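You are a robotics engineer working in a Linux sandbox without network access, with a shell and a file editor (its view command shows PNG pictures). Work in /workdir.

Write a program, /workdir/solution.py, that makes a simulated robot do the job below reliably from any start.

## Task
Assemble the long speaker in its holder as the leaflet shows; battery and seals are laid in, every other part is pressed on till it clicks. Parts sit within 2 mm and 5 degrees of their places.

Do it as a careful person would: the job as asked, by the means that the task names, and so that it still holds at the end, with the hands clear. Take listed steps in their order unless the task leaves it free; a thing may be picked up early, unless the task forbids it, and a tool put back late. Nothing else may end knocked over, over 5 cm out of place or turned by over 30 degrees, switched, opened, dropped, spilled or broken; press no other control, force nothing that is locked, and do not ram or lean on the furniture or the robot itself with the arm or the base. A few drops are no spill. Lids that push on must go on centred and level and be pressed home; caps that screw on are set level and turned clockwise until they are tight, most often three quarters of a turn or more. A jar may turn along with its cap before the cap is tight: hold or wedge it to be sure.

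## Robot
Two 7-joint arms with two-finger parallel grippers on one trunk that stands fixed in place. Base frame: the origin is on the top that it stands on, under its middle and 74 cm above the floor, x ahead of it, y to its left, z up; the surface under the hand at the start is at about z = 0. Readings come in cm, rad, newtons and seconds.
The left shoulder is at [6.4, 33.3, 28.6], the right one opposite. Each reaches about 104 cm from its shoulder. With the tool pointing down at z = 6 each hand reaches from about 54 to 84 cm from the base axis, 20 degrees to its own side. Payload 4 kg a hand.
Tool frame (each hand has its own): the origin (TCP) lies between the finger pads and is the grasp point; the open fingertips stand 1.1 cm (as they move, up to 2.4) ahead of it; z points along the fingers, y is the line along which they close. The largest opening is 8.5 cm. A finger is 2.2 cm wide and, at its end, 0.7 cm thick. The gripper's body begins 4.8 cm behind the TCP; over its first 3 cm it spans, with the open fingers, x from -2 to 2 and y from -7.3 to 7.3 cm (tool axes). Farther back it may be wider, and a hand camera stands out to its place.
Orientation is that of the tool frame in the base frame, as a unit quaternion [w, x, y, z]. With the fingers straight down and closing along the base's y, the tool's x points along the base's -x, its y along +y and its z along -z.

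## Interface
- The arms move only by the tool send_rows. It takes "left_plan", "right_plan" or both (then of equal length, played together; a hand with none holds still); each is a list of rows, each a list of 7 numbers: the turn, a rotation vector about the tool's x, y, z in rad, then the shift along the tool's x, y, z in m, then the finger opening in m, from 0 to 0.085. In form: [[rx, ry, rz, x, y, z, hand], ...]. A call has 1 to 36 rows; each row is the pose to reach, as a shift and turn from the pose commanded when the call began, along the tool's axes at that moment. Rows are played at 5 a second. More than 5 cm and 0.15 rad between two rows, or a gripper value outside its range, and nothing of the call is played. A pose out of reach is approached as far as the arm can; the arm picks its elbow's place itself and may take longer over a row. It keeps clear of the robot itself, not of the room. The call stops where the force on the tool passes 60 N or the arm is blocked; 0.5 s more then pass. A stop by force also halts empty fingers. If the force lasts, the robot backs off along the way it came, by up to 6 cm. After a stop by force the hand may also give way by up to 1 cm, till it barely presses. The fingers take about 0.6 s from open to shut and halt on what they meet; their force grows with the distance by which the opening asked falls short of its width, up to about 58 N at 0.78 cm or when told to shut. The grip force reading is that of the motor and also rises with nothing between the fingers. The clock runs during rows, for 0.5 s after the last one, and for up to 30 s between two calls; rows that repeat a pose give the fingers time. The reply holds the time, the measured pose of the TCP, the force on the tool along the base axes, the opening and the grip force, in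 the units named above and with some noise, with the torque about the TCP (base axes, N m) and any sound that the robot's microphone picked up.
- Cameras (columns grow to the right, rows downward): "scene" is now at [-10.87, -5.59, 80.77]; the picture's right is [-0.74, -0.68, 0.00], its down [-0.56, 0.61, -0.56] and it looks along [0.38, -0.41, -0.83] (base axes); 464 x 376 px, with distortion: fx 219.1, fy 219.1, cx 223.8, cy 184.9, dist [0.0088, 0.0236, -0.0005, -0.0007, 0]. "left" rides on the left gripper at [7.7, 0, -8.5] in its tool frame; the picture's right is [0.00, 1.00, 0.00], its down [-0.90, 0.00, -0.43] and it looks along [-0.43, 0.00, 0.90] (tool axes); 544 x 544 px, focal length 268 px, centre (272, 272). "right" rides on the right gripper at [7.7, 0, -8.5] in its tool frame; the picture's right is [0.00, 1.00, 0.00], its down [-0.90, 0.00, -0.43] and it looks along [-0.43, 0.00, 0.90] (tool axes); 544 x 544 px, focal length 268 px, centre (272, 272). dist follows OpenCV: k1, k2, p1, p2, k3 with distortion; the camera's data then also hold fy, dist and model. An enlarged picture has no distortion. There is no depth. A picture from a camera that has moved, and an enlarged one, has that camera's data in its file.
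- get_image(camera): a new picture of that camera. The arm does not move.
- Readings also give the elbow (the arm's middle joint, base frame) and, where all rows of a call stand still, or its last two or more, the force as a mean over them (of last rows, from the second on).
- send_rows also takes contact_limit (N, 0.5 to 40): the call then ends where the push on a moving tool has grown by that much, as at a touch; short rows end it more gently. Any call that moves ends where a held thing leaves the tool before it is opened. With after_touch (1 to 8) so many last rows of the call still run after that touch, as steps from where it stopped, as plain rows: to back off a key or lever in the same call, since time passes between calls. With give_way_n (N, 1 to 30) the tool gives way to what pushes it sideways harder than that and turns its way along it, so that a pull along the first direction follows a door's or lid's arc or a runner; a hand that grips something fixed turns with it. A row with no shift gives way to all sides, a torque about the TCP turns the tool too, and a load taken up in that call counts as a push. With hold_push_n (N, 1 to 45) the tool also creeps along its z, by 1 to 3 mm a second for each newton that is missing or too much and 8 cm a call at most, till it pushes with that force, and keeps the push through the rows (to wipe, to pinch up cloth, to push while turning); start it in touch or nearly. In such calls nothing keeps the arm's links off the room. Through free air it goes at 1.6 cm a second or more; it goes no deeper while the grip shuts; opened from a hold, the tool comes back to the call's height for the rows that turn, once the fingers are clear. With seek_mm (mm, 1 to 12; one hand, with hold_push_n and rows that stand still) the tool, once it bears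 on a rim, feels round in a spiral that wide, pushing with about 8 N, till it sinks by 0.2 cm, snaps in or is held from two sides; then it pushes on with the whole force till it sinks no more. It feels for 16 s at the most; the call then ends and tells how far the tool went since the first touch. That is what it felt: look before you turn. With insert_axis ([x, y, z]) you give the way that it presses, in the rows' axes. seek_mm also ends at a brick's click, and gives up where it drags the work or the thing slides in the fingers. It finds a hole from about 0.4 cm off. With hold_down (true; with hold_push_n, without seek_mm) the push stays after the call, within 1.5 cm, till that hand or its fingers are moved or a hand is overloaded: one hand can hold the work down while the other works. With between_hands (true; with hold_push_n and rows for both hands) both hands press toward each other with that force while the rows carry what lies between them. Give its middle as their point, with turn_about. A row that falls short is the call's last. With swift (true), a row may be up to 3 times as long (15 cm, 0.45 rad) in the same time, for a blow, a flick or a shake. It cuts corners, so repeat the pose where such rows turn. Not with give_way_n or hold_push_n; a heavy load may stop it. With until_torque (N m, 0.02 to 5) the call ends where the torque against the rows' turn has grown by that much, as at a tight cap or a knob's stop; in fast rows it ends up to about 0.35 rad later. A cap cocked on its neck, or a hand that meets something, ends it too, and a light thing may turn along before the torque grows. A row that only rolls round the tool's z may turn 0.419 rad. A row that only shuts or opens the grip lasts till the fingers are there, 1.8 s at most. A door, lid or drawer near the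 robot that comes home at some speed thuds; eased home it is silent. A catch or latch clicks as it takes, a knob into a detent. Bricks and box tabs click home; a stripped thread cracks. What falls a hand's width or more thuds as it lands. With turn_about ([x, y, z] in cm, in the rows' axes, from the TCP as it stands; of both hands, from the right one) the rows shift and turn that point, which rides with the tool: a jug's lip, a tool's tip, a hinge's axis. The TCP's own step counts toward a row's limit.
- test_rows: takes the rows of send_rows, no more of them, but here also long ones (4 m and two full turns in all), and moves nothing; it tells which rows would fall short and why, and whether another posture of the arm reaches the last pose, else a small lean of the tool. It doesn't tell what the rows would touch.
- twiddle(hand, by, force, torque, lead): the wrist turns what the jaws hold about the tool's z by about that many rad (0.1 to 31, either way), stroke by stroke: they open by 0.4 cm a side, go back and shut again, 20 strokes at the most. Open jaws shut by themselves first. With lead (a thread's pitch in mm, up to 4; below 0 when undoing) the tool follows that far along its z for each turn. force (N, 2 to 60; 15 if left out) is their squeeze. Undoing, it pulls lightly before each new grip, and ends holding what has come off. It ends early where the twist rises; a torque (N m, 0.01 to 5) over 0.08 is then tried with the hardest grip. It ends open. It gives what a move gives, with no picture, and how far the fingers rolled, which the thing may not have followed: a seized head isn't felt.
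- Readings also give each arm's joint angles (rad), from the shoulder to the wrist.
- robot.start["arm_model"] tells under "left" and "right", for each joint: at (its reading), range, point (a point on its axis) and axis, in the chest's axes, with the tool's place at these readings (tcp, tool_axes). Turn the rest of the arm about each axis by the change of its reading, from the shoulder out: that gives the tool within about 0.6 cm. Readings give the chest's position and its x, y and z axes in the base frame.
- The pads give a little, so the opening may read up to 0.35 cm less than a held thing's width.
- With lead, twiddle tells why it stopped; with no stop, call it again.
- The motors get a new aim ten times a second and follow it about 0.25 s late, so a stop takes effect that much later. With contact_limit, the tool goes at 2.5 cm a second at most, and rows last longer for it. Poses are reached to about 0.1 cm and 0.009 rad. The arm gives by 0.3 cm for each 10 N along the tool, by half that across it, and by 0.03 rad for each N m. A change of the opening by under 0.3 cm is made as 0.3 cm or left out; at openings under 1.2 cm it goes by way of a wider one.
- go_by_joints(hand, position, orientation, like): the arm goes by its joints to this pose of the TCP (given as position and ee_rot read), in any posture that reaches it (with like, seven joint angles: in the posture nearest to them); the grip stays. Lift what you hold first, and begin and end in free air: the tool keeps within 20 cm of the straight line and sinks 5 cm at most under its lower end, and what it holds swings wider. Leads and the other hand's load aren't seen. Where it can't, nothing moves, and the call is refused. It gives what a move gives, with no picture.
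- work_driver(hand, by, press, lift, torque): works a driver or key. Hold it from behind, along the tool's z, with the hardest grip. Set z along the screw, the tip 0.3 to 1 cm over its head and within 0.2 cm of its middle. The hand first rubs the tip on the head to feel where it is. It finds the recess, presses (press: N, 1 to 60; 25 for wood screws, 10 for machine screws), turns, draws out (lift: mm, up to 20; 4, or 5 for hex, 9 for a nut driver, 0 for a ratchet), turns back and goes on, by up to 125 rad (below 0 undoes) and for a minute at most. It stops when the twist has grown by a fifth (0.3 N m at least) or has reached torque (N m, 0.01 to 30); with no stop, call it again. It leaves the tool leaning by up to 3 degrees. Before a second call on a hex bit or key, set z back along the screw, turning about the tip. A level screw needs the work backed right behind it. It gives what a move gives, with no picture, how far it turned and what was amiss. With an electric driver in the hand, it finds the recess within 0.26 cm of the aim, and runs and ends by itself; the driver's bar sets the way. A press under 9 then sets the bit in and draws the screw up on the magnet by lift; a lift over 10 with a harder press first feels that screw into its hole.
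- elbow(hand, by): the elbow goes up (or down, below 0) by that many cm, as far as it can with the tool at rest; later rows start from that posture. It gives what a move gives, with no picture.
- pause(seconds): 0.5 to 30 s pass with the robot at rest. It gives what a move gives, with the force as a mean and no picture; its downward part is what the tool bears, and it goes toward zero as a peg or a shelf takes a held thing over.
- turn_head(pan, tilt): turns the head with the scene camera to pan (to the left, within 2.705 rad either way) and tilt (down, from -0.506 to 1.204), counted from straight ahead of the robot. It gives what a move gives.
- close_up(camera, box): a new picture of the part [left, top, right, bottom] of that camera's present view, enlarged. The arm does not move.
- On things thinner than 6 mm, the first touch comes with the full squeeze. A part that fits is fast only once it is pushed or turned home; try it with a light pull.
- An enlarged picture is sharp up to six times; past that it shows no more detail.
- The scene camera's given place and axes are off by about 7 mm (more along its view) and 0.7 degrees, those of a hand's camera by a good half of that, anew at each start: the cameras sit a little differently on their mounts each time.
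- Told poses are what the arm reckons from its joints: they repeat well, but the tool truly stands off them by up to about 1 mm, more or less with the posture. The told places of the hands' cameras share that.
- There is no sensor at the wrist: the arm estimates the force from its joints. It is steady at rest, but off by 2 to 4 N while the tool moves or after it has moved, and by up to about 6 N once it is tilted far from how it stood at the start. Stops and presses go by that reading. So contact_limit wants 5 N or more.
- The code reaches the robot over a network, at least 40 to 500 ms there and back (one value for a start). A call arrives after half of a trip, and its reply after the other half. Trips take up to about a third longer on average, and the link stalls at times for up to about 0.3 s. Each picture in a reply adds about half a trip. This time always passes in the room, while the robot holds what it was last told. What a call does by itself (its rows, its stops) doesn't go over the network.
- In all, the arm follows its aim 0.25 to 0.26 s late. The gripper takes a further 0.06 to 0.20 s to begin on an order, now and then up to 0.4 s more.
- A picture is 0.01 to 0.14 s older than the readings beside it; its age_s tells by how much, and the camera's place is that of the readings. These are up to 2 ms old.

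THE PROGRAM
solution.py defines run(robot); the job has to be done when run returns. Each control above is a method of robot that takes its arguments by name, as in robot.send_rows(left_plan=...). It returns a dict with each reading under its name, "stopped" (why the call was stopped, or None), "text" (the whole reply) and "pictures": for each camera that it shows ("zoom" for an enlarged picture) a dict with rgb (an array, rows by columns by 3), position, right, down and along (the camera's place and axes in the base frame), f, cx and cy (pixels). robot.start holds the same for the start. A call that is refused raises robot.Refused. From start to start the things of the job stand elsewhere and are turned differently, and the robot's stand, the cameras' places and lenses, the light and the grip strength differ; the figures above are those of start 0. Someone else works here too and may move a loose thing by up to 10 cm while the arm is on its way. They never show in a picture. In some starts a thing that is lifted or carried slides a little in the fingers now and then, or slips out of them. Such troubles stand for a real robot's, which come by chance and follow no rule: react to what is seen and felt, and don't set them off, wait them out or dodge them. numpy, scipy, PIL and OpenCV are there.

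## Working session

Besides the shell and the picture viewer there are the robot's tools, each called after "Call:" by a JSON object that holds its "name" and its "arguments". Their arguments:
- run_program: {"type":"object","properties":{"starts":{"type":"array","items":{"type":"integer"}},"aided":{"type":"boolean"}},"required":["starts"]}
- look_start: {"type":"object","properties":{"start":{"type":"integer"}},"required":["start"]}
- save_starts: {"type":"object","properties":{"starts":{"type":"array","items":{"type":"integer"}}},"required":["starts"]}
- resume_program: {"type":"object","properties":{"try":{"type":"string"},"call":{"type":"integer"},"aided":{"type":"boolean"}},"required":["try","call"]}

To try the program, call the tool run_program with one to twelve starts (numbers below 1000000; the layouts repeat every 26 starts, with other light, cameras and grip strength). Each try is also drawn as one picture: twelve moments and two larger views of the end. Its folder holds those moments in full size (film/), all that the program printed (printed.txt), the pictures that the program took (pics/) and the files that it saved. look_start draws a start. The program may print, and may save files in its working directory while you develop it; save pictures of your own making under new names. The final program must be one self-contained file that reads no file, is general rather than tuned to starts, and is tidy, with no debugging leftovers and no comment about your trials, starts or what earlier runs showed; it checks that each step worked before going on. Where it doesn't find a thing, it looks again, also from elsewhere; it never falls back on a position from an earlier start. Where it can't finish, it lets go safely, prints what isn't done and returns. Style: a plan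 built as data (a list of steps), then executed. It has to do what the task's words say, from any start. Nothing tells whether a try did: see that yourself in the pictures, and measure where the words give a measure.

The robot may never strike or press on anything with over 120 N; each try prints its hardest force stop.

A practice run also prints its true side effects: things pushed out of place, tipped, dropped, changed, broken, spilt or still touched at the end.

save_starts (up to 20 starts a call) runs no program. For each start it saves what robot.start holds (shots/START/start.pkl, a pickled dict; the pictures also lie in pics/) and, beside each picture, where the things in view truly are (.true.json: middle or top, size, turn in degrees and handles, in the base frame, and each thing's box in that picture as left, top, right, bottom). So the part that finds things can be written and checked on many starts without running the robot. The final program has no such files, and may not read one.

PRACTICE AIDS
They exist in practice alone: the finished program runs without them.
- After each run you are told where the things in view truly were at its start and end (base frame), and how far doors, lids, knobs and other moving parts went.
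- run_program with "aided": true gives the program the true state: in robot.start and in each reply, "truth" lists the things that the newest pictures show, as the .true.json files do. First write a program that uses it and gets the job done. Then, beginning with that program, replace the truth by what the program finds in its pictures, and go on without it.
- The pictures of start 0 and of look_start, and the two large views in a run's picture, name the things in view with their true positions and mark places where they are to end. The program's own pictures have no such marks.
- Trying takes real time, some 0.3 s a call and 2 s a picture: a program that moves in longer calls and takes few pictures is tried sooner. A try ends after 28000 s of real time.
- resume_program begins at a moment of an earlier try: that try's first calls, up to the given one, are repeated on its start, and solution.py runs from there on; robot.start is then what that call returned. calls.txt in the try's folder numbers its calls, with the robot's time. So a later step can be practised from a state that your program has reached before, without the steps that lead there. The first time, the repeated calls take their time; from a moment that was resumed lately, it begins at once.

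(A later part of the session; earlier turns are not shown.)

```bash
cd /workdir && ls && cat dev/build.sh && cat dev/fish.py && wc -l src/*.py solution.py && ls runs | tail -12
```

```text
__pycache__
dev
pics
runs
shots
solution.py
src
src_old
src_v1
src_v2
src_v3
src_v4
start0
#!/bin/bash
# build.sh [extra dev files]: concatenates src + extras into solution.py
cd /workdir; cat src/*.py "$@" > solution.py; python -m py_compile solution.py && wc -l solution.py

# practice only: the clip or the module is dropped into the shell again as soon as it has been fished out
FISH={'drops':0,'tries':0}
def SETUP(robot):
    for n in range(99):
        try: os.mkdir(f'/workdir/dev/tick/{n}'); break
        except FileExistsError: pass
    FISH['rng']=np.random.default_rng(int(time.time()*1000)%10**9+n); FISH['step']=PLAN[WHICH[n%len(WHICH)]]; LIMIT[0]=99; print('FISH',FISH['step'].name)
WHICH=(3,1,3,3); ATTEMPTS=99; NDROPS=6
def redrop(job):
    hand,step,rng=job.hand,FISH['step'],FISH['rng']; part=hand.part
    if FISH['drops']: print('  fished after',FISH['tries'],'tries'); log('FISHED',FISH['tries'])
    if FISH['drops']>=NDROPS: raise Enough('all fished')
    FISH['drops']+=1; FISH['tries']=0; off=np.r_[rng.normal(0,.8),np.clip(rng.normal(0,.5),-1,1),0]
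    low=carry(part.frame,part.kind.shape.skin)[:,2].min(); by=carry(job.scene.shell,np.array(step.seat)+off)-part.middle; by[2]=5.8-low
    _travel(job,hand,shifted(hand.pose,by)); log('DROP',off); w=hand.opening; hand.part=None
    hand.set_opening(hand.width+1.5); hand.part=part; hand.set_opening(w); raise Trouble('test drop')
_aim,_lay,_rec,_left=Job.aim_at_seat,Job.lay_down,Job.recover,Job.left_in_seat
def mine(job): return job.hand.part and job.hand.part.kind is FISH['step'].kind
def aim(job,step): return redrop(job) if mine(job) else _aim(job,step)
def lay(job,spot): return redrop(job) if mine(job) and FISH['drops'] else _lay(job,spot)
def rec(job,step,clicks):
    if step is FISH['step'] and FISH['drops']:
        if FISH['tries']==0: job.failed_holds=[]
        FISH['tries']+=1
        if FISH['tries']>7: raise Enough('stuck')
    return _rec(job,step,clicks)
Job.aim_at_seat,Job.lay_down,Job.recover=aim,lay,rec
Job.left_in_seat=lambda job,step: None if step is FISH['step'] else _left(job,step)
   269 src/a_geom.py
   230 src/b_models.py
   191 src/c_vision.py
   226 src/d_arms.py
   298 src/e_room.py
   118 src/f_survey.py
   143 src/f_tumbled.py
   175 src/g_scene.py
   685 src/h_job.py
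  2532 solution.py
  4867 total
056_start1035
056_start1036
057_start1014
057_start1015
058_start1016
058_start1017
058_start1018
058_start1019
058_start1020
058_start1021
058_start1037
058_start1038
```

```bash
cd /workdir && cat dev/dbg.py && rm -rf dev/tick && mkdir dev/tick && dev/build.sh dev/dbg.py dev/fish.py
```

```text
import pickle, time, os, sys, traceback
from PIL import Image
np.set_printoptions(precision=3,suppress=True,linewidth=200)
class Enough(BaseException): pass
LIMIT=[5]; COUNT=[0]; LOG=[None]; NCALL=[0]; LAST=[{}]; T0=time.time(); JOB=[None]
def log(*a):
    if LOG[0] is None: LOG[0]=open('log.txt','a',buffering=1)
    print(f'[{NCALL[0]}]',*a,file=LOG[0])
def kname(k): return k.name.replace(' ','_')
def shape_name(s):
    for k in KINDS:
        if k.shape is s: return kname(k)
    return {id(LEAFLET):'leaflet',id(SHELL_IN_HOLDER):'holder'}.get(id(s),'fingers' if isinstance(s,FingerEdges) else 'shell')
def keep(name,view,**kw):
    pickle.dump(dict(png=cv2.imencode('.png',view.rgb)[1],camera=view.camera,f=view.focal,c=view.centre+.5,tool=view.known[0][1] if view.known else None,
        width=-1 if not view.known else round(2*(view.known[0][0].blocks[0].y-.35),1),**kw),open(name+'.pkl','wb'))
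def state(job):
    s=job.scene
    return dict(loose=[(kname(p.kind),p.frame) for p in s.loose if not p.lost],done=[x.name for x in s.done],shell=s.shell,bench=s.bench,leaf=[f for sh,f in s.furniture if sh is LEAFLET],
      hands={k:(h.mount_error,h.offset,h.opening) for k,h in job.hands.items()},working=job.hand.side if job.hand else None)
_find=find
def find(views,shape,frame,leeway,pivot=None,grain=.06):
    found=_find(views,shape,frame,leeway,pivot,grain); tag=sys._getframe(1).f_code.co_name
    if tag=='<listcomp>': tag=sys._getframe(2).f_code.co_name
    if tag in('locate','refined','realigned'): return found
    COUNT[0]+=1; name=f"{COUNT[0]:03d}_{tag}_{shape_name(shape)}"; view=views[0]
    log('FIND',name,'match %.2f'%found.match,step_of(inverse(frame)@found.frame),'at',found.frame[:3,3].round(2),round(np.degrees(yaw_of(found.frame))))
    draw(view,shape,found.frame,name)
    keep(name,view,before=frame,frame=found.frame,leeway=leeway,pivot=pivot,state=state(JOB[0]),match=found.match)
    return found
_locate=locate
def locate(view,kind,frame):
    found=_locate(view,kind,frame); tag=sys._getframe(1).f_code.co_name
    if tag=='inspect' or tag=='take_stock' and found.match<.5:
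        COUNT[0]+=1; name=f"{COUNT[0]:03d}_{tag}_{kname(kind)}"
        log('LOCATE',name,'match %.2f'%found.match,step_of(inverse(frame)@found.frame),'at',found.frame[:3,3].round(2),round(np.degrees(yaw_of(found.frame))))
        draw(view,kind.shape,found.frame,name); keep(name,view,before=frame,frame=found.frame,state=state(JOB[0]),match=found.match)
    return found
_identify=identify
def identify(view,kind,place,earlier=None,**k):
    t=time.time(); found=_identify(view,kind,place,earlier,**k); COUNT[0]+=1; name=f"{COUNT[0]:03d}_identify_{kname(kind)}"
    log('IDENT',name,'match %.2f'%found.match,'at',carry(found.frame,kind.shape.middle).round(2),'up',found.frame[2,:3].round(2),'tilt',round(np.degrees(tilt_of(found.frame))),'%.0fs'%(time.time()-t))
    tr=[(t['centre'],t.get('yaw'),t.get('tilt')) for t in LAST[0].get('truth') or [] if TRUE[kind.name] in t['name']]
    if tr: log('      truth',tr)
    draw(view,kind.shape,found.frame,name); keep(name,view,place=place,frame=found.frame,state=state(JOB[0]),match=found.match,truth=tr,mask=None if view.mask is None else cv2.imencode('.png',np.uint8(255*view.mask))[1],diff=sys._getframe(2).f_code.co_name=='search_holder')
    return found
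TRUE={'battery':'battery pack','clip':'clip','board':'board','module':'module','baffle':'baffle','seal':'seal','driver':'driver','bass disc':'disc','button':'button','knob':'knob','grille':'grille'}
_changes=changes
def changes(before,view):
    r=_changes(before,view); COUNT[0]+=1; name=f'{COUNT[0]:03d}_changes'; keep(name+'_ref',before); keep(name+'_now',view,state=state(JOB[0]))
    im=(255*(view.rgb/255.)**.7*(.6+.4*r[...,None])).astype(np.uint8); Image.fromarray(im).save(name+'.jpg',quality=85); log('CHANGES',name,int(r.sum())); return r
_recognise=recognise
def recognise(view,kind,place):
    found=_recognise(view,kind,place); COUNT[0]+=1; name=f"{COUNT[0]:03d}_recognise_{kname(kind)}"
    log('RECOG',name,'match %.2f'%found.match,'at',found.frame[:3,3].round(2),round(np.degrees(yaw_of(found.frame))))
    draw(view,kind.shape,found.frame,name); keep(name,view,place=place,frame=found.frame,state=state(JOB[0]),match=found.match)
    return found
def draw(view,shape,frame,name):
    im=(255*(view.rgb/255.)**.7).astype(np.uint8)
    for u in view.edges(shape,frame)[1]: cv2.circle(im,(int(u[0]*16),int(u[1]*16)),10,(255,0,255),-1,cv2.LINE_AA,4)
    Image.fromarray(im).save(name+'.jpg',quality=85)
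_fit=fit
def fit(views,shape,frame,leeway,pivot=None,*a,**k):
    found=_fit(views,shape,frame,leeway,pivot,*a,**k); tag=sys._getframe(1).f_code.co_name
    if tag in('sight_held','<lambda>'): log('FIT ',tag,'match %.2f'%found.match,step_of(inverse(frame)@found.frame))
    return found
_sightings=sightings
def sightings(view,shape,turns,spots):
    r=_sightings(view,shape,turns,spots); r and r[0].match>.25 and log('  seen' if len(spots)>5 else '    zoom',shape_name(shape),' '.join('%.2f@%.1f,%.1f,%.1f'%(f.match,*f.frame[:3,3]) for f in r[:4])); return r
_round=Hand.look_round
def look_round(self):
    v=_round(self); COUNT[0]+=1; name=f'{COUNT[0]:03d}_round'; keep(name,v,state=state(JOB[0])); Image.fromarray(v.rgb).save(name+'.jpg',quality=85); log('ROUND',name,self.side,self.pose[:3,3].round()); return v
Hand.look_round=look_round
_read=Hand.read
def read(self,reply):
    _read(self,reply); f=sys._getframe(1); names=[]
    while f and len(names)<5:
        if f.f_code.co_name not in('play','g','<listcomp>'): names.append(f.f_code.co_name)
        f=f.f_back
    who=[n for n in names if n not in('follow','go','set_opening','rise','wrapped')]
    log('  ',self.side[0],names[0],who[0] if who else '',self.pose[:3,3].round(2),'F',self.force.round(0),'w',self.width,'g',reply[self.side+'_grip_force'],'t',reply['clock'],'j3 %.2f'%self.joints[2],reply.get('heard') or '',(self.stopped or '').replace('the force on the tool changed by as much as was asked','TOUCH').split('; the commanded')[0][:110])
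Hand.read=read
def wrap(name,show):
    f=getattr(Job,name)
    def wrapped(self,*a,**k):
        log(name.upper(),show(self,*a,**k))
        try: return f(self,*a,**k)
        except Trouble as e:
            if name in('install','recover'): log('TROUBLE',e)
            if name=='install' and ('to be found' in str(e) or 'no hand can' in str(e) or 'drawn aside' in str(e) or 'no longer' in str(e)):
                LAST[0]['n']=LAST[0].get('n',0)+1
                if LAST[0]['n']>LIMIT[0]: raise Enough('lost')
            raise
        except Exception:
            if name in('install','recover'): log('BUG',traceback.format_exc()[-1500:]); print('BUG',traceback.format_exc()[-300:])
            raise
    setattr(Job,name,wrapped)
def save(job,step):
    if len(job.scene.done)>=UNTIL: raise Enough('enough')
    LAST[0]['n']=0; pickle.dump(state(job),open(f'state_{NCALL[0]}.pkl','wb')); return step.name+f' real {time.time()-T0:.0f}'
wrap('perform',save); wrap('install',lambda j,s,p,c:s.name+(' IN SEAT' if p else '')); wrap('recover',lambda j,s,c:'')
def show_way(j,w):
    h=w.hold; g=h.grip; t=w.frame@h.tool
    return f'{kname(w.part.kind)} {w.part.middle.round(1)} tilt {np.degrees(tilt_of(w.frame)):.0f} {h.side} lean {np.degrees(h.lean):.0f} w {g.width:.1f} low {g.low:.2f} gcost {g.cost:.1f} cost {w.cost:.1f} close {t[:3,1].round(2)}'+('' if w.spot is None else f' -> spot {w.spot[:3,3].round(1)} tilt {np.degrees(tilt_of(w.spot)):.0f}')
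wrap('inspect',show_way); wrap('drag',lambda j,p:'')
wrap('lay_down',lambda j,s:f'{s[:3,3].round(1)} tilt {np.degrees(np.arccos(min(1,s[2,2]))):.0f}'); wrap('lower',lambda j,s,g:g[:3,3].round(2))
_choose=Job.choose
def choose(j,s):
    t=time.time()
    try: return _choose(j,s)
    finally: log('choose took %.1f'%(time.time()-t))
Job.choose=choose
DROPS={}; CURRENT=[None]
_travel=Job.travel
def travel(j,hand,goal):
    todo=DROPS.get((CURRENT[0] or PLAN[len(j.scene.done)]).name) if hand.part and sys._getframe(1).f_code.co_name=='aim_at_seat' else None
    if not todo: return _travel(j,hand,goal)
    where,height,tip=todo.pop(0)
    if where=='here': hand.rise(height)
    else:
        _travel(j,hand,goal); hand.go(shifted(hand.pose,j.scene.shell[:3,:3]@np.array([*where,height])),stride=1)
    if tip: hand.go(hand.pose@pose(axes=turn('y',tip)))
    log('DROP',where,height,hand.part.frame[:3,3].round(1)); w=hand.opening; part=hand.part; hand.part=None
    hand.set_opening(hand.width+1.5); hand.part=part; hand.set_opening(w); raise Trouble('test drop')
Job.travel=travel
_seat=Job.sight_seat
def sight_seat(j,s): r=_seat(j,s); log('SEAT aside %.2f above %.2f'%r[1:]); return r
Job.sight_seat=sight_seat
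_init=Job.__init__
def init(self,robot): _init(self,robot); JOB[0]=self
Job.__init__=init
class Counted:
    def __init__(s,r): s.r=r; s.start=r.start; s.Refused=r.Refused
    def __getattr__(s,k):
        f=getattr(s.r,k)
        def g(**kw):
            NCALL[0]+=1
            try: r=f(**kw)
            except s.Refused as e: log('REFUSED',k,str(e)[:200],np.round(kw.get('position',0),1),np.round(kw.get('like',0),2)); raise
            if k=='close_up': LAST[0]['truth']=r.get('truth')
            if k=='close_up' and r.get('heard'): log('   heard',r['heard'])
            return r
        return g
BYNAME={**{k.name:k for k in KINDS},**{kname(k):k for k in KINDS}}
def load_state(job,d):
    s=job.scene; s.loose=[Part(BYNAME[k],f) for k,f in d["loose"] if k in BYNAME]; s.done=tuple(PLAN[:d['done']] if isinstance(d['done'],int) else [x for x in PLAN if x.name in d['done']]); s.shell=d['shell']; s.bench=d['bench']
    s.furniture+=[(SURROUNDINGS,s.bench)]+[(LEAFLET,f) for f in d['leaf']]; job.hand=job.hands[d['working']]
    for k,v in d['hands'].items(): h=job.hands[k]; h.mount_error,h.offset,h.opening=v
    job.spots=s.table_spots(); job.unseen=np.ones(len(job.spots))
RESUME=None; FALLEN=None; UNTIL=99; SETUP=None
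_run=run
def run(robot):
    if callable(SETUP): SETUP(robot)
    if RESUME:
        d=pickle.load(open(RESUME,'rb')); d=d.get('state',d)
        NCALL[0]=FALLEN or int(RESUME.split('_')[-1][:-4]); Job.find_workplace=lambda job: load_state(job,d)
        _p=Job.perform; Job.perform=lambda job,step: None if step in job.scene.done else _p(job,step)
        if FALLEN:
            _put=Job.put_in
            def put_in(job,step):
                Job.put_in=_put; h=job.hand; h.opening=h.width
                p=min(job.scene.parts(step.kind),key=lambda p:gap(p.frame,h.pose)); p.lost=True; p.frame=h.pose; raise Trouble('resumed after a fall')
            Job.put_in=put_in
    try: _run(Counted(robot))
    except Enough as e: print(e)
    except Exception: print(traceback.format_exc()[-900:])
    print('real',round(time.time()-T0),'calls',NCALL[0])
2532 solution.py
```

Call:
{"name": "run_program", "arguments": {"starts": [1022,1023,1025,1026,1027,1028], "aided": true}}

```text
start 1022: the program ran to its end; ended at 1013 s after 343 calls; force stops 0; side effects: none; picture: runs/059_start1022/film.png
truly, at the start (base frame, cm): battery pack middle [9.2, 5.3, 0.8], turned 124.0 degrees; orange seal middle [19.1, -49.0, 0.2], turned -60.0 degrees; orange seal middle [8.5, -6.0, 0.2], turned -70.0 degrees; white battery clip middle [15.5, 6.6, 0.7], turned 167.0 degrees; circuit board middle [24.6, 13.2, 2.2], turned 176.0 degrees; red wireless module middle [31.0, 7.1, 0.5], turned 143.0 degrees; black baffle middle [30.6, -8.2, 0.9], turned -103.0 degrees; bar driver middle [-6.6, -19.0, 1.3], turned -178.0 degrees; bar driver middle [19.0, -23.9, 1.3], turned -147.0 degrees; silver bass disc middle [28.9, -43.5, 0.8], turned 15.0 degrees; ribbed volume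 knob middle [2.6, -11.1, 0.8], turned -109.0 degrees; orange power button middle [17.3, -36.2, 0.6], turned 171.0 degrees; long grille middle [29.7, -27.8, 0.8], turned -107.0 degrees; leaflet middle [52.9, -10.0, 13.3], turned -90.0 degrees; long grey shell middle [19.0, -10.0, 2.8], turned -90.0 degrees; header card middle [26.5, 21.2, 7.4], turned -180.0 degrees
truly, at the end (base frame, cm): battery pack middle [19.1, -5.0, 2.0], turned 90.0 degrees; orange seal middle [8.5, -6.0, 0.2], turned -70.0 degrees; white battery clip middle [19.0, -6.4, 2.6], turned 90.0 degrees; circuit board middle [19.0, -14.8, 4.0], turned -90.0 degrees; red wireless module middle [17.7, -9.5, 1.7], turned -80.0 degrees; black baffle middle [30.6, -8.2, 0.9], turned -103.0 degrees; bar driver middle [-6.6, -19.0, 1.3], turned -178.0 degrees; bar driver middle [19.0, -23.9, 1.3], turned -147.0 degrees; silver bass disc middle [28.9, -43.5, 0.8], turned 15.0 degrees; ribbed volume knob middle [2.6, -11.1, 0.8], turned -109.0 degrees; long grille middle [29.7, -27.8, 0.8], turned -107.0 degrees; long grey shell middle [19.0, -10.0, 2.8], turned -90.0 degrees; header card middle [26.5, 21.2, 7.4], turned -180.0 degrees; leaflet middle [52.9, -10.0, 13.3], turned -90.0 degrees; long divider middle [26.5, 24.4, 2.1], turned -180.0 degrees; price card middle [20.0, 27.6, 2.4], turned -180.0 degrees
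FISH module
module: it is not between the fingers
  fished after 1 tries
module: it is not between the fingers
module: it had to be drawn aside
  fished after 2 tries
module: it is not between the fingers
module: it had to be drawn aside
module: it had to be drawn aside
module: it had to be drawn aside
module: it had to be drawn aside
module: it had to be drawn aside
module: it had to be drawn aside
module: it had to be drawn aside
stuck
real 1665 calls 343

start 1023: the program ran to its end; ended at 1439 s after 468 calls; force stops 0; side effects: bar board is still touched; picture: runs/059_start1023/film.png
truly, at the start (base frame, cm): battery pack middle [26.8, -32.6, 0.8], turned -43.0 degrees; orange seal middle [37.0, -78.1, 0.2], turned -42.0 degrees; orange seal middle [12.5, -53.9, 0.2], turned -170.0 degrees; white battery clip middle [19.9, -30.4, 0.7], turned 134.0 degrees; circuit board middle [15.9, -45.7, 2.2], turned 175.0 degrees; red wireless module middle [49.6, -54.0, 0.5], turned 14.0 degrees; black baffle middle [41.6, -32.4, 0.9], turned -103.0 degrees; bar driver middle [38.4, -66.8, 1.3], turned 64.0 degrees; bar driver middle [22.7, -68.1, 1.3], turned -176.0 degrees; silver bass disc middle [9.8, -67.4, 0.8], turned 119.0 degrees; orange power button middle [40.5, -85.9, 0.6], turned 20.0 degrees; long grille middle [47.3, -66.6, 0.8], turned 103.0 degrees; header card middle [36.5, -18.8, 7.4], turned -180.0 degrees; short divider middle [43.6, -9.2, 2.1], turned -180.0 degrees; price card middle [30.0, -12.4, 2.4], turned -180.0 degrees; short divider middle [29.4, -9.2, 2.1], turned -180.0 degrees
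truly, at the end (base frame, cm): battery pack middle [29.0, -44.9, 2.0], turned -90.0 degrees; orange seal middle [12.5, -53.9, 0.2], turned -170.0 degrees; white battery clip middle [29.0, -46.4, 2.6], turned -90.0 degrees; circuit board middle [29.0, -54.8, 4.0], turned -90.0 degrees; red wireless module middle [28.9, -50.0, 1.7], turned 180.0 degrees; black baffle middle [41.6, -32.4, 0.9], turned -103.0 degrees; bar driver middle [38.4, -66.8, 1.3], turned 64.0 degrees; bar driver middle [22.7, -68.1, 1.3], turned -176.0 degrees; silver bass disc middle [9.8, -67.4, 0.8], turned 119.0 degrees; long grille middle [47.3, -66.6, 0.8], turned 103.0 degrees; long grey shell middle [29.0, -50.0, 2.8], turned -90.0 degrees; header card middle [36.5, -18.8, 7.4], turned -180.0 degrees; leaflet middle [62.9, -50.0, 13.3], turned -90.0 degrees; long divider middle [36.5, -15.6, 2.1], turned -180.0 degrees; price card middle [30.0, -12.4, 2.4], turned -180.0 degrees; short divider middle [29.4, -9.2, 2.1], turned -180.0 degrees
FISH module
battery: it is not between the fingers
battery clip: it is not between the fingers
battery clip: it is not between the fingers
module: it is not between the fingers
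module: it is not between the fingers
module: it had to be drawn aside
module: the fingers meet something
module: it had to be drawn aside
module: it is not between the fingers
  fished after 6 tries
module: it is not between the fingers
module: it had to be drawn aside
module: the fingers meet something
module: it had to be drawn aside
module: the fingers meet something
module: the fingers meet something
module: the fingers meet something
module: the fingers meet something
stuck
real 2113 calls 468

start 1025: the program ran to its end; ended at 590 s after 211 calls; force stops 0; side effects: bar clip is still touched; picture: runs/059_start1025/film.png
truly, at the start (base frame, cm): battery pack middle [6.5, -14.5, 0.8], turned -107.0 degrees; orange seal middle [9.1, -65.8, 0.2], turned -44.0 degrees; orange seal middle [36.4, -61.3, 0.2], turned 10.0 degrees; white battery clip middle [21.1, -52.1, 0.7], turned 77.0 degrees; circuit board middle [26.5, -23.1, 2.2], turned -116.0 degrees; red wireless module middle [19.5, -16.2, 0.5], turned 89.0 degrees; black baffle middle [42.0, -22.4, 0.9], turned -63.0 degrees; bar driver middle [25.5, -60.4, 1.3], turned -158.0 degrees; bar driver middle [53.5, -66.0, 1.3], turned 40.0 degrees; silver bass disc middle [12.8, -54.6, 0.8], turned 0.0 degrees; ribbed volume knob middle [37.9, -54.1, 0.8], turned -92.0 degrees; orange power button middle [27.7, -54.7, 0.6], turned -121.0 degrees; long grille middle [16.4, -35.8, 0.8], turned -97.0 degrees; header card middle [36.5, -8.8, 7.4], turned -180.0 degrees; short divider middle [43.6, 0.8, 2.1], turned -180.0 degrees; long grey shell middle [29.0, -40.0, 2.8], turned -90.0 degrees
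truly, at the end (base frame, cm): battery pack middle [29.0, -35.1, 2.0], turned 89.0 degrees; orange seal middle [9.1, -65.8, 0.2], turned -44.0 degrees; white battery clip middle [28.7, -36.6, 5.0], turned -132.0 degrees; circuit board middle [26.5, -23.1, 2.2], turned -116.0 degrees; black baffle middle [42.0, -22.4, 0.9], turned -63.0 degrees; bar driver middle [25.5, -60.4, 1.3], turned -158.0 degrees; orange power button middle [27.7, -54.7, 0.6], turned -121.0 degrees; long grille middle [16.4, -35.8, 0.8], turned -97.0 degrees; long grey shell middle [29.0, -40.0, 2.8], turned -90.0 degrees; header card middle [36.5, -8.8, 7.4], turned -180.0 degrees; long divider middle [36.5, -5.6, 2.1], turned -180.0 degrees; leaflet middle [62.9, -40.0, 13.3], turned -90.0 degrees; price card middle [30.0, -2.4, 2.4], turned -180.0 degrees; short divider middle [29.4, 0.8, 2.1], turned -180.0 degrees; short divider middle [43.6, 0.8, 2.1], turned -180.0 degrees
FISH battery clip
battery clip: it is not between the fingers
  fished after 1 tries
battery clip: it is not between the fingers
  fished after 1 tries
battery clip: it is not between the fingers
  fished after 1 tries
battery clip: it is not between the fingers
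battery clip: it had to be drawn aside
  fished after 2 tries
battery clip: it is not between the fingers
  fished after 1 tries
battery clip: it is not between the fingers
  fished after 1 tries
all fished
real 855 calls 211

start 1026: the program ran to its end; ended at 966 s after 299 calls; force stops 0; side effects: none; picture: runs/059_start1026/film.png
truly, at the start (base frame, cm): battery pack middle [36.9, -22.0, 0.8], turned 52.0 degrees; orange seal middle [14.7, -73.5, 0.2], turned -175.0 degrees; orange seal middle [12.6, -40.8, 0.2], turned -7.0 degrees; white battery clip middle [25.4, -56.6, 0.7], turned -146.0 degrees; circuit board middle [25.2, -21.1, 2.2], turned 6.0 degrees; red wireless module middle [12.1, -26.5, 0.5], turned 59.0 degrees; black baffle middle [43.6, -37.8, 0.9], turned -76.0 degrees; bar driver middle [23.8, -69.8, 1.3], turned 41.0 degrees; bar driver middle [12.6, -48.8, 1.3], turned 12.0 degrees; silver bass disc middle [40.8, -52.6, 0.8], turned 157.0 degrees; ribbed volume knob middle [11.7, -57.4, 0.8], turned -5.0 degrees; orange power button middle [55.2, -70.0, 0.6], turned 10.0 degrees; long grille middle [37.4, -65.1, 0.8], turned -117.0 degrees; header card middle [36.5, -8.8, 7.4], turned -180.0 degrees; short divider middle [43.6, 0.8, 2.1], turned -180.0 degrees; long divider middle [36.5, -5.6, 2.1], turned -180.0 degrees
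truly, at the end (base frame, cm): battery pack middle [29.1, -34.9, 2.0], turned -90.0 degrees; orange seal middle [14.7, -73.5, 0.2], turned -175.0 degrees; white battery clip middle [29.1, -36.4, 2.6], turned -90.0 degrees; circuit board middle [29.1, -44.8, 4.0], turned -90.0 degrees; red wireless module middle [27.9, -43.3, 2.9], turned -20.0 degrees; black baffle middle [43.6, -37.8, 0.9], turned -76.0 degrees; silver bass disc middle [40.8, -52.6, 0.8], turned 157.0 degrees; ribbed volume knob middle [11.7, -57.4, 0.8], turned -5.0 degrees; long grille middle [37.4, -65.1, 0.8], turned -117.0 degrees; long grey shell middle [29.1, -40.0, 2.8], turned -90.0 degrees; leaflet middle [62.7, -39.6, 13.3], turned -90.0 degrees; header card middle [36.5, -8.8, 7.4], turned -180.0 degrees; long divider middle [36.5, -5.6, 2.1], turned -180.0 degrees; price card middle [30.0, -2.4, 2.4], turned -180.0 degrees; short divider middle [29.4, 0.8, 2.1], turned -180.0 degrees
FISH module
module: the left hand did not arrive: it fell short
  fished after 1 tries
module: it is not between the fingers
module: it is not between the fingers
module: it had to be drawn aside
module: it had to be drawn aside
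module: it had to be drawn aside
module: it had to be drawn aside
module: it had to be drawn aside
module: it had to be drawn aside
stuck
real 1476 calls 299

start 1027: the program ran to its end; ended at 1113 s after 397 calls; force stops 0; side effects: none; picture: runs/059_start1027/film.png
truly, at the start (base frame, cm): battery pack middle [27.9, -30.3, 0.8], turned -101.0 degrees; orange seal middle [24.8, -95.3, 0.2], turned -151.0 degrees; orange seal middle [44.1, -90.1, 0.2], turned 64.0 degrees; white battery clip middle [19.1, -36.1, 0.7], turned 136.0 degrees; circuit board middle [15.0, -46.7, 2.2], turned 40.0 degrees; red wireless module middle [34.7, -25.7, 0.5], turned 32.0 degrees; black baffle middle [45.5, -38.1, 0.9], turned -91.0 degrees; bar driver middle [40.1, -59.8, 1.3], turned -79.0 degrees; bar driver middle [31.0, -70.9, 1.3], turned 166.0 degrees; silver bass disc middle [43.6, -73.5, 0.8], turned 123.0 degrees; ribbed volume knob middle [16.1, -57.0, 0.8], turned -72.0 degrees; orange power button middle [38.0, -53.5, 0.6], turned -5.0 degrees; long grille middle [13.4, -67.2, 0.8], turned -139.0 degrees; leaflet middle [62.9, 7.0, 13.3], turned -90.0 degrees; small red speaker middle [44.5, 0.0, 3.4], turned -86.0 degrees; short divider middle [43.6, -9.2, 2.1], turned -180.0 degrees
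truly, at the end (base frame, cm): battery pack middle [29.1, -45.0, 2.0], turned 90.0 degrees; white battery clip middle [29.1, -46.4, 2.6], turned -88.0 degrees; circuit board middle [29.1, -54.8, 4.0], turned -90.0 degrees; red wireless module middle [28.8, -50.0, 1.7], turned 180.0 degrees; black baffle middle [45.5, -38.1, 0.9], turned -91.0 degrees; bar driver middle [40.1, -59.8, 1.3], turned -79.0 degrees; orange power button middle [38.0, -53.5, 0.6], turned -5.0 degrees; long grille middle [13.4, -67.2, 0.8], turned -139.0 degrees; long grey shell middle [29.1, -50.0, 2.8], turned -90.0 degrees; header card middle [36.5, -18.8, 7.4], turned -180.0 degrees; leaflet middle [63.3, -49.5, 13.3], turned -90.0 degrees; long divider middle [36.5, -15.6, 2.1], turned -180.0 degrees; price card middle [30.0, -12.4, 2.4], turned -180.0 degrees; short divider middle [29.4, -9.2, 2.1], turned -180.0 degrees; short divider middle [43.6, -9.2, 2.1], turned -180.0 degrees
FISH module
module: it is not between the fingers
module: it had to be drawn aside
module: it had to be drawn aside
module: it had to be drawn aside
  fished after 4 tries
module: it is not between the fingers
  fished after 1 tries
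module: it is not between the fingers
module: it had to be drawn aside
module: it had to be drawn aside
module: it had to be drawn aside
module: the fingers meet something
module: it had to be drawn aside
module: it is no longer where it was
module: it is no longer where it was
stuck
real 1930 calls 397

start 1028: the program ran to its end; ended at 922 s after 281 calls; force stops 0; side effects: none; picture: runs/059_start1028/film.png
truly, at the start (base frame, cm): battery pack middle [47.9, -35.3, 0.8], turned -130.0 degrees; orange seal middle [47.1, -75.6, 0.2], turned -100.0 degrees; orange seal middle [9.0, -67.0, 0.2], turned -8.0 degrees; white battery clip middle [20.6, -48.9, 0.7], turned 151.0 degrees; circuit board middle [17.8, -34.4, 2.2], turned -61.0 degrees; red wireless module middle [35.4, -17.4, 0.5], turned 107.0 degrees; black baffle middle [39.4, -33.8, 0.9], turned -82.0 degrees; bar driver middle [23.0, -55.5, 1.3], turned -101.0 degrees; bar driver middle [30.8, -74.3, 1.3], turned -137.0 degrees; silver bass disc middle [47.5, -50.0, 0.8], turned -55.0 degrees; ribbed volume knob middle [13.4, -46.8, 0.8], turned 170.0 degrees; orange power button middle [34.6, -80.4, 0.6], turned -168.0 degrees; long grille middle [35.7, -61.6, 0.8], turned -72.0 degrees; header card middle [36.5, -8.8, 7.4], turned -180.0 degrees; long divider middle [36.5, -5.6, 2.1], turned -180.0 degrees; short divider middle [43.6, 0.8, 2.1], turned -180.0 degrees
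truly, at the end (base frame, cm): battery pack middle [29.0, -35.0, 2.0], turned -90.0 degrees; orange seal middle [47.1, -75.6, 0.2], turned -100.0 degrees; orange seal middle [9.0, -67.0, 0.2], turned -8.0 degrees; white battery clip middle [27.3, -37.5, 2.7], turned 59.0 degrees; circuit board middle [17.8, -34.4, 2.2], turned -61.0 degrees; red wireless module middle [35.4, -17.4, 0.5], turned 107.0 degrees; black baffle middle [39.4, -33.8, 0.9], turned -82.0 degrees; bar driver middle [23.0, -55.5, 1.3], turned -101.0 degrees; bar driver middle [30.8, -74.3, 1.3], turned -137.0 degrees; silver bass disc middle [47.5, -50.0, 0.8], turned -55.0 degrees; ribbed volume knob middle [13.4, -46.8, 0.8], turned 170.0 degrees; long grille middle [35.7, -61.6, 0.8], turned -72.0 degrees; long grey shell middle [29.0, -40.0, 2.8], turned -90.0 degrees; header card middle [36.5, -8.8, 7.4], turned -180.0 degrees; long divider middle [36.5, -5.6, 2.1], turned -180.0 degrees; leaflet middle [62.6, -41.8, 13.3], turned -92.0 degrees
FISH battery clip
battery clip: it is not between the fingers
  fished after 1 tries
battery clip: it is not between the fingers
battery clip: it had to be drawn aside
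battery clip: it had to be drawn aside
battery clip: it had to be drawn aside
battery clip: it had to be drawn aside
battery clip: it is not between the fingers
battery clip: it had to be drawn aside
battery clip: it had to be drawn aside
stuck
real 1189 calls 281
```

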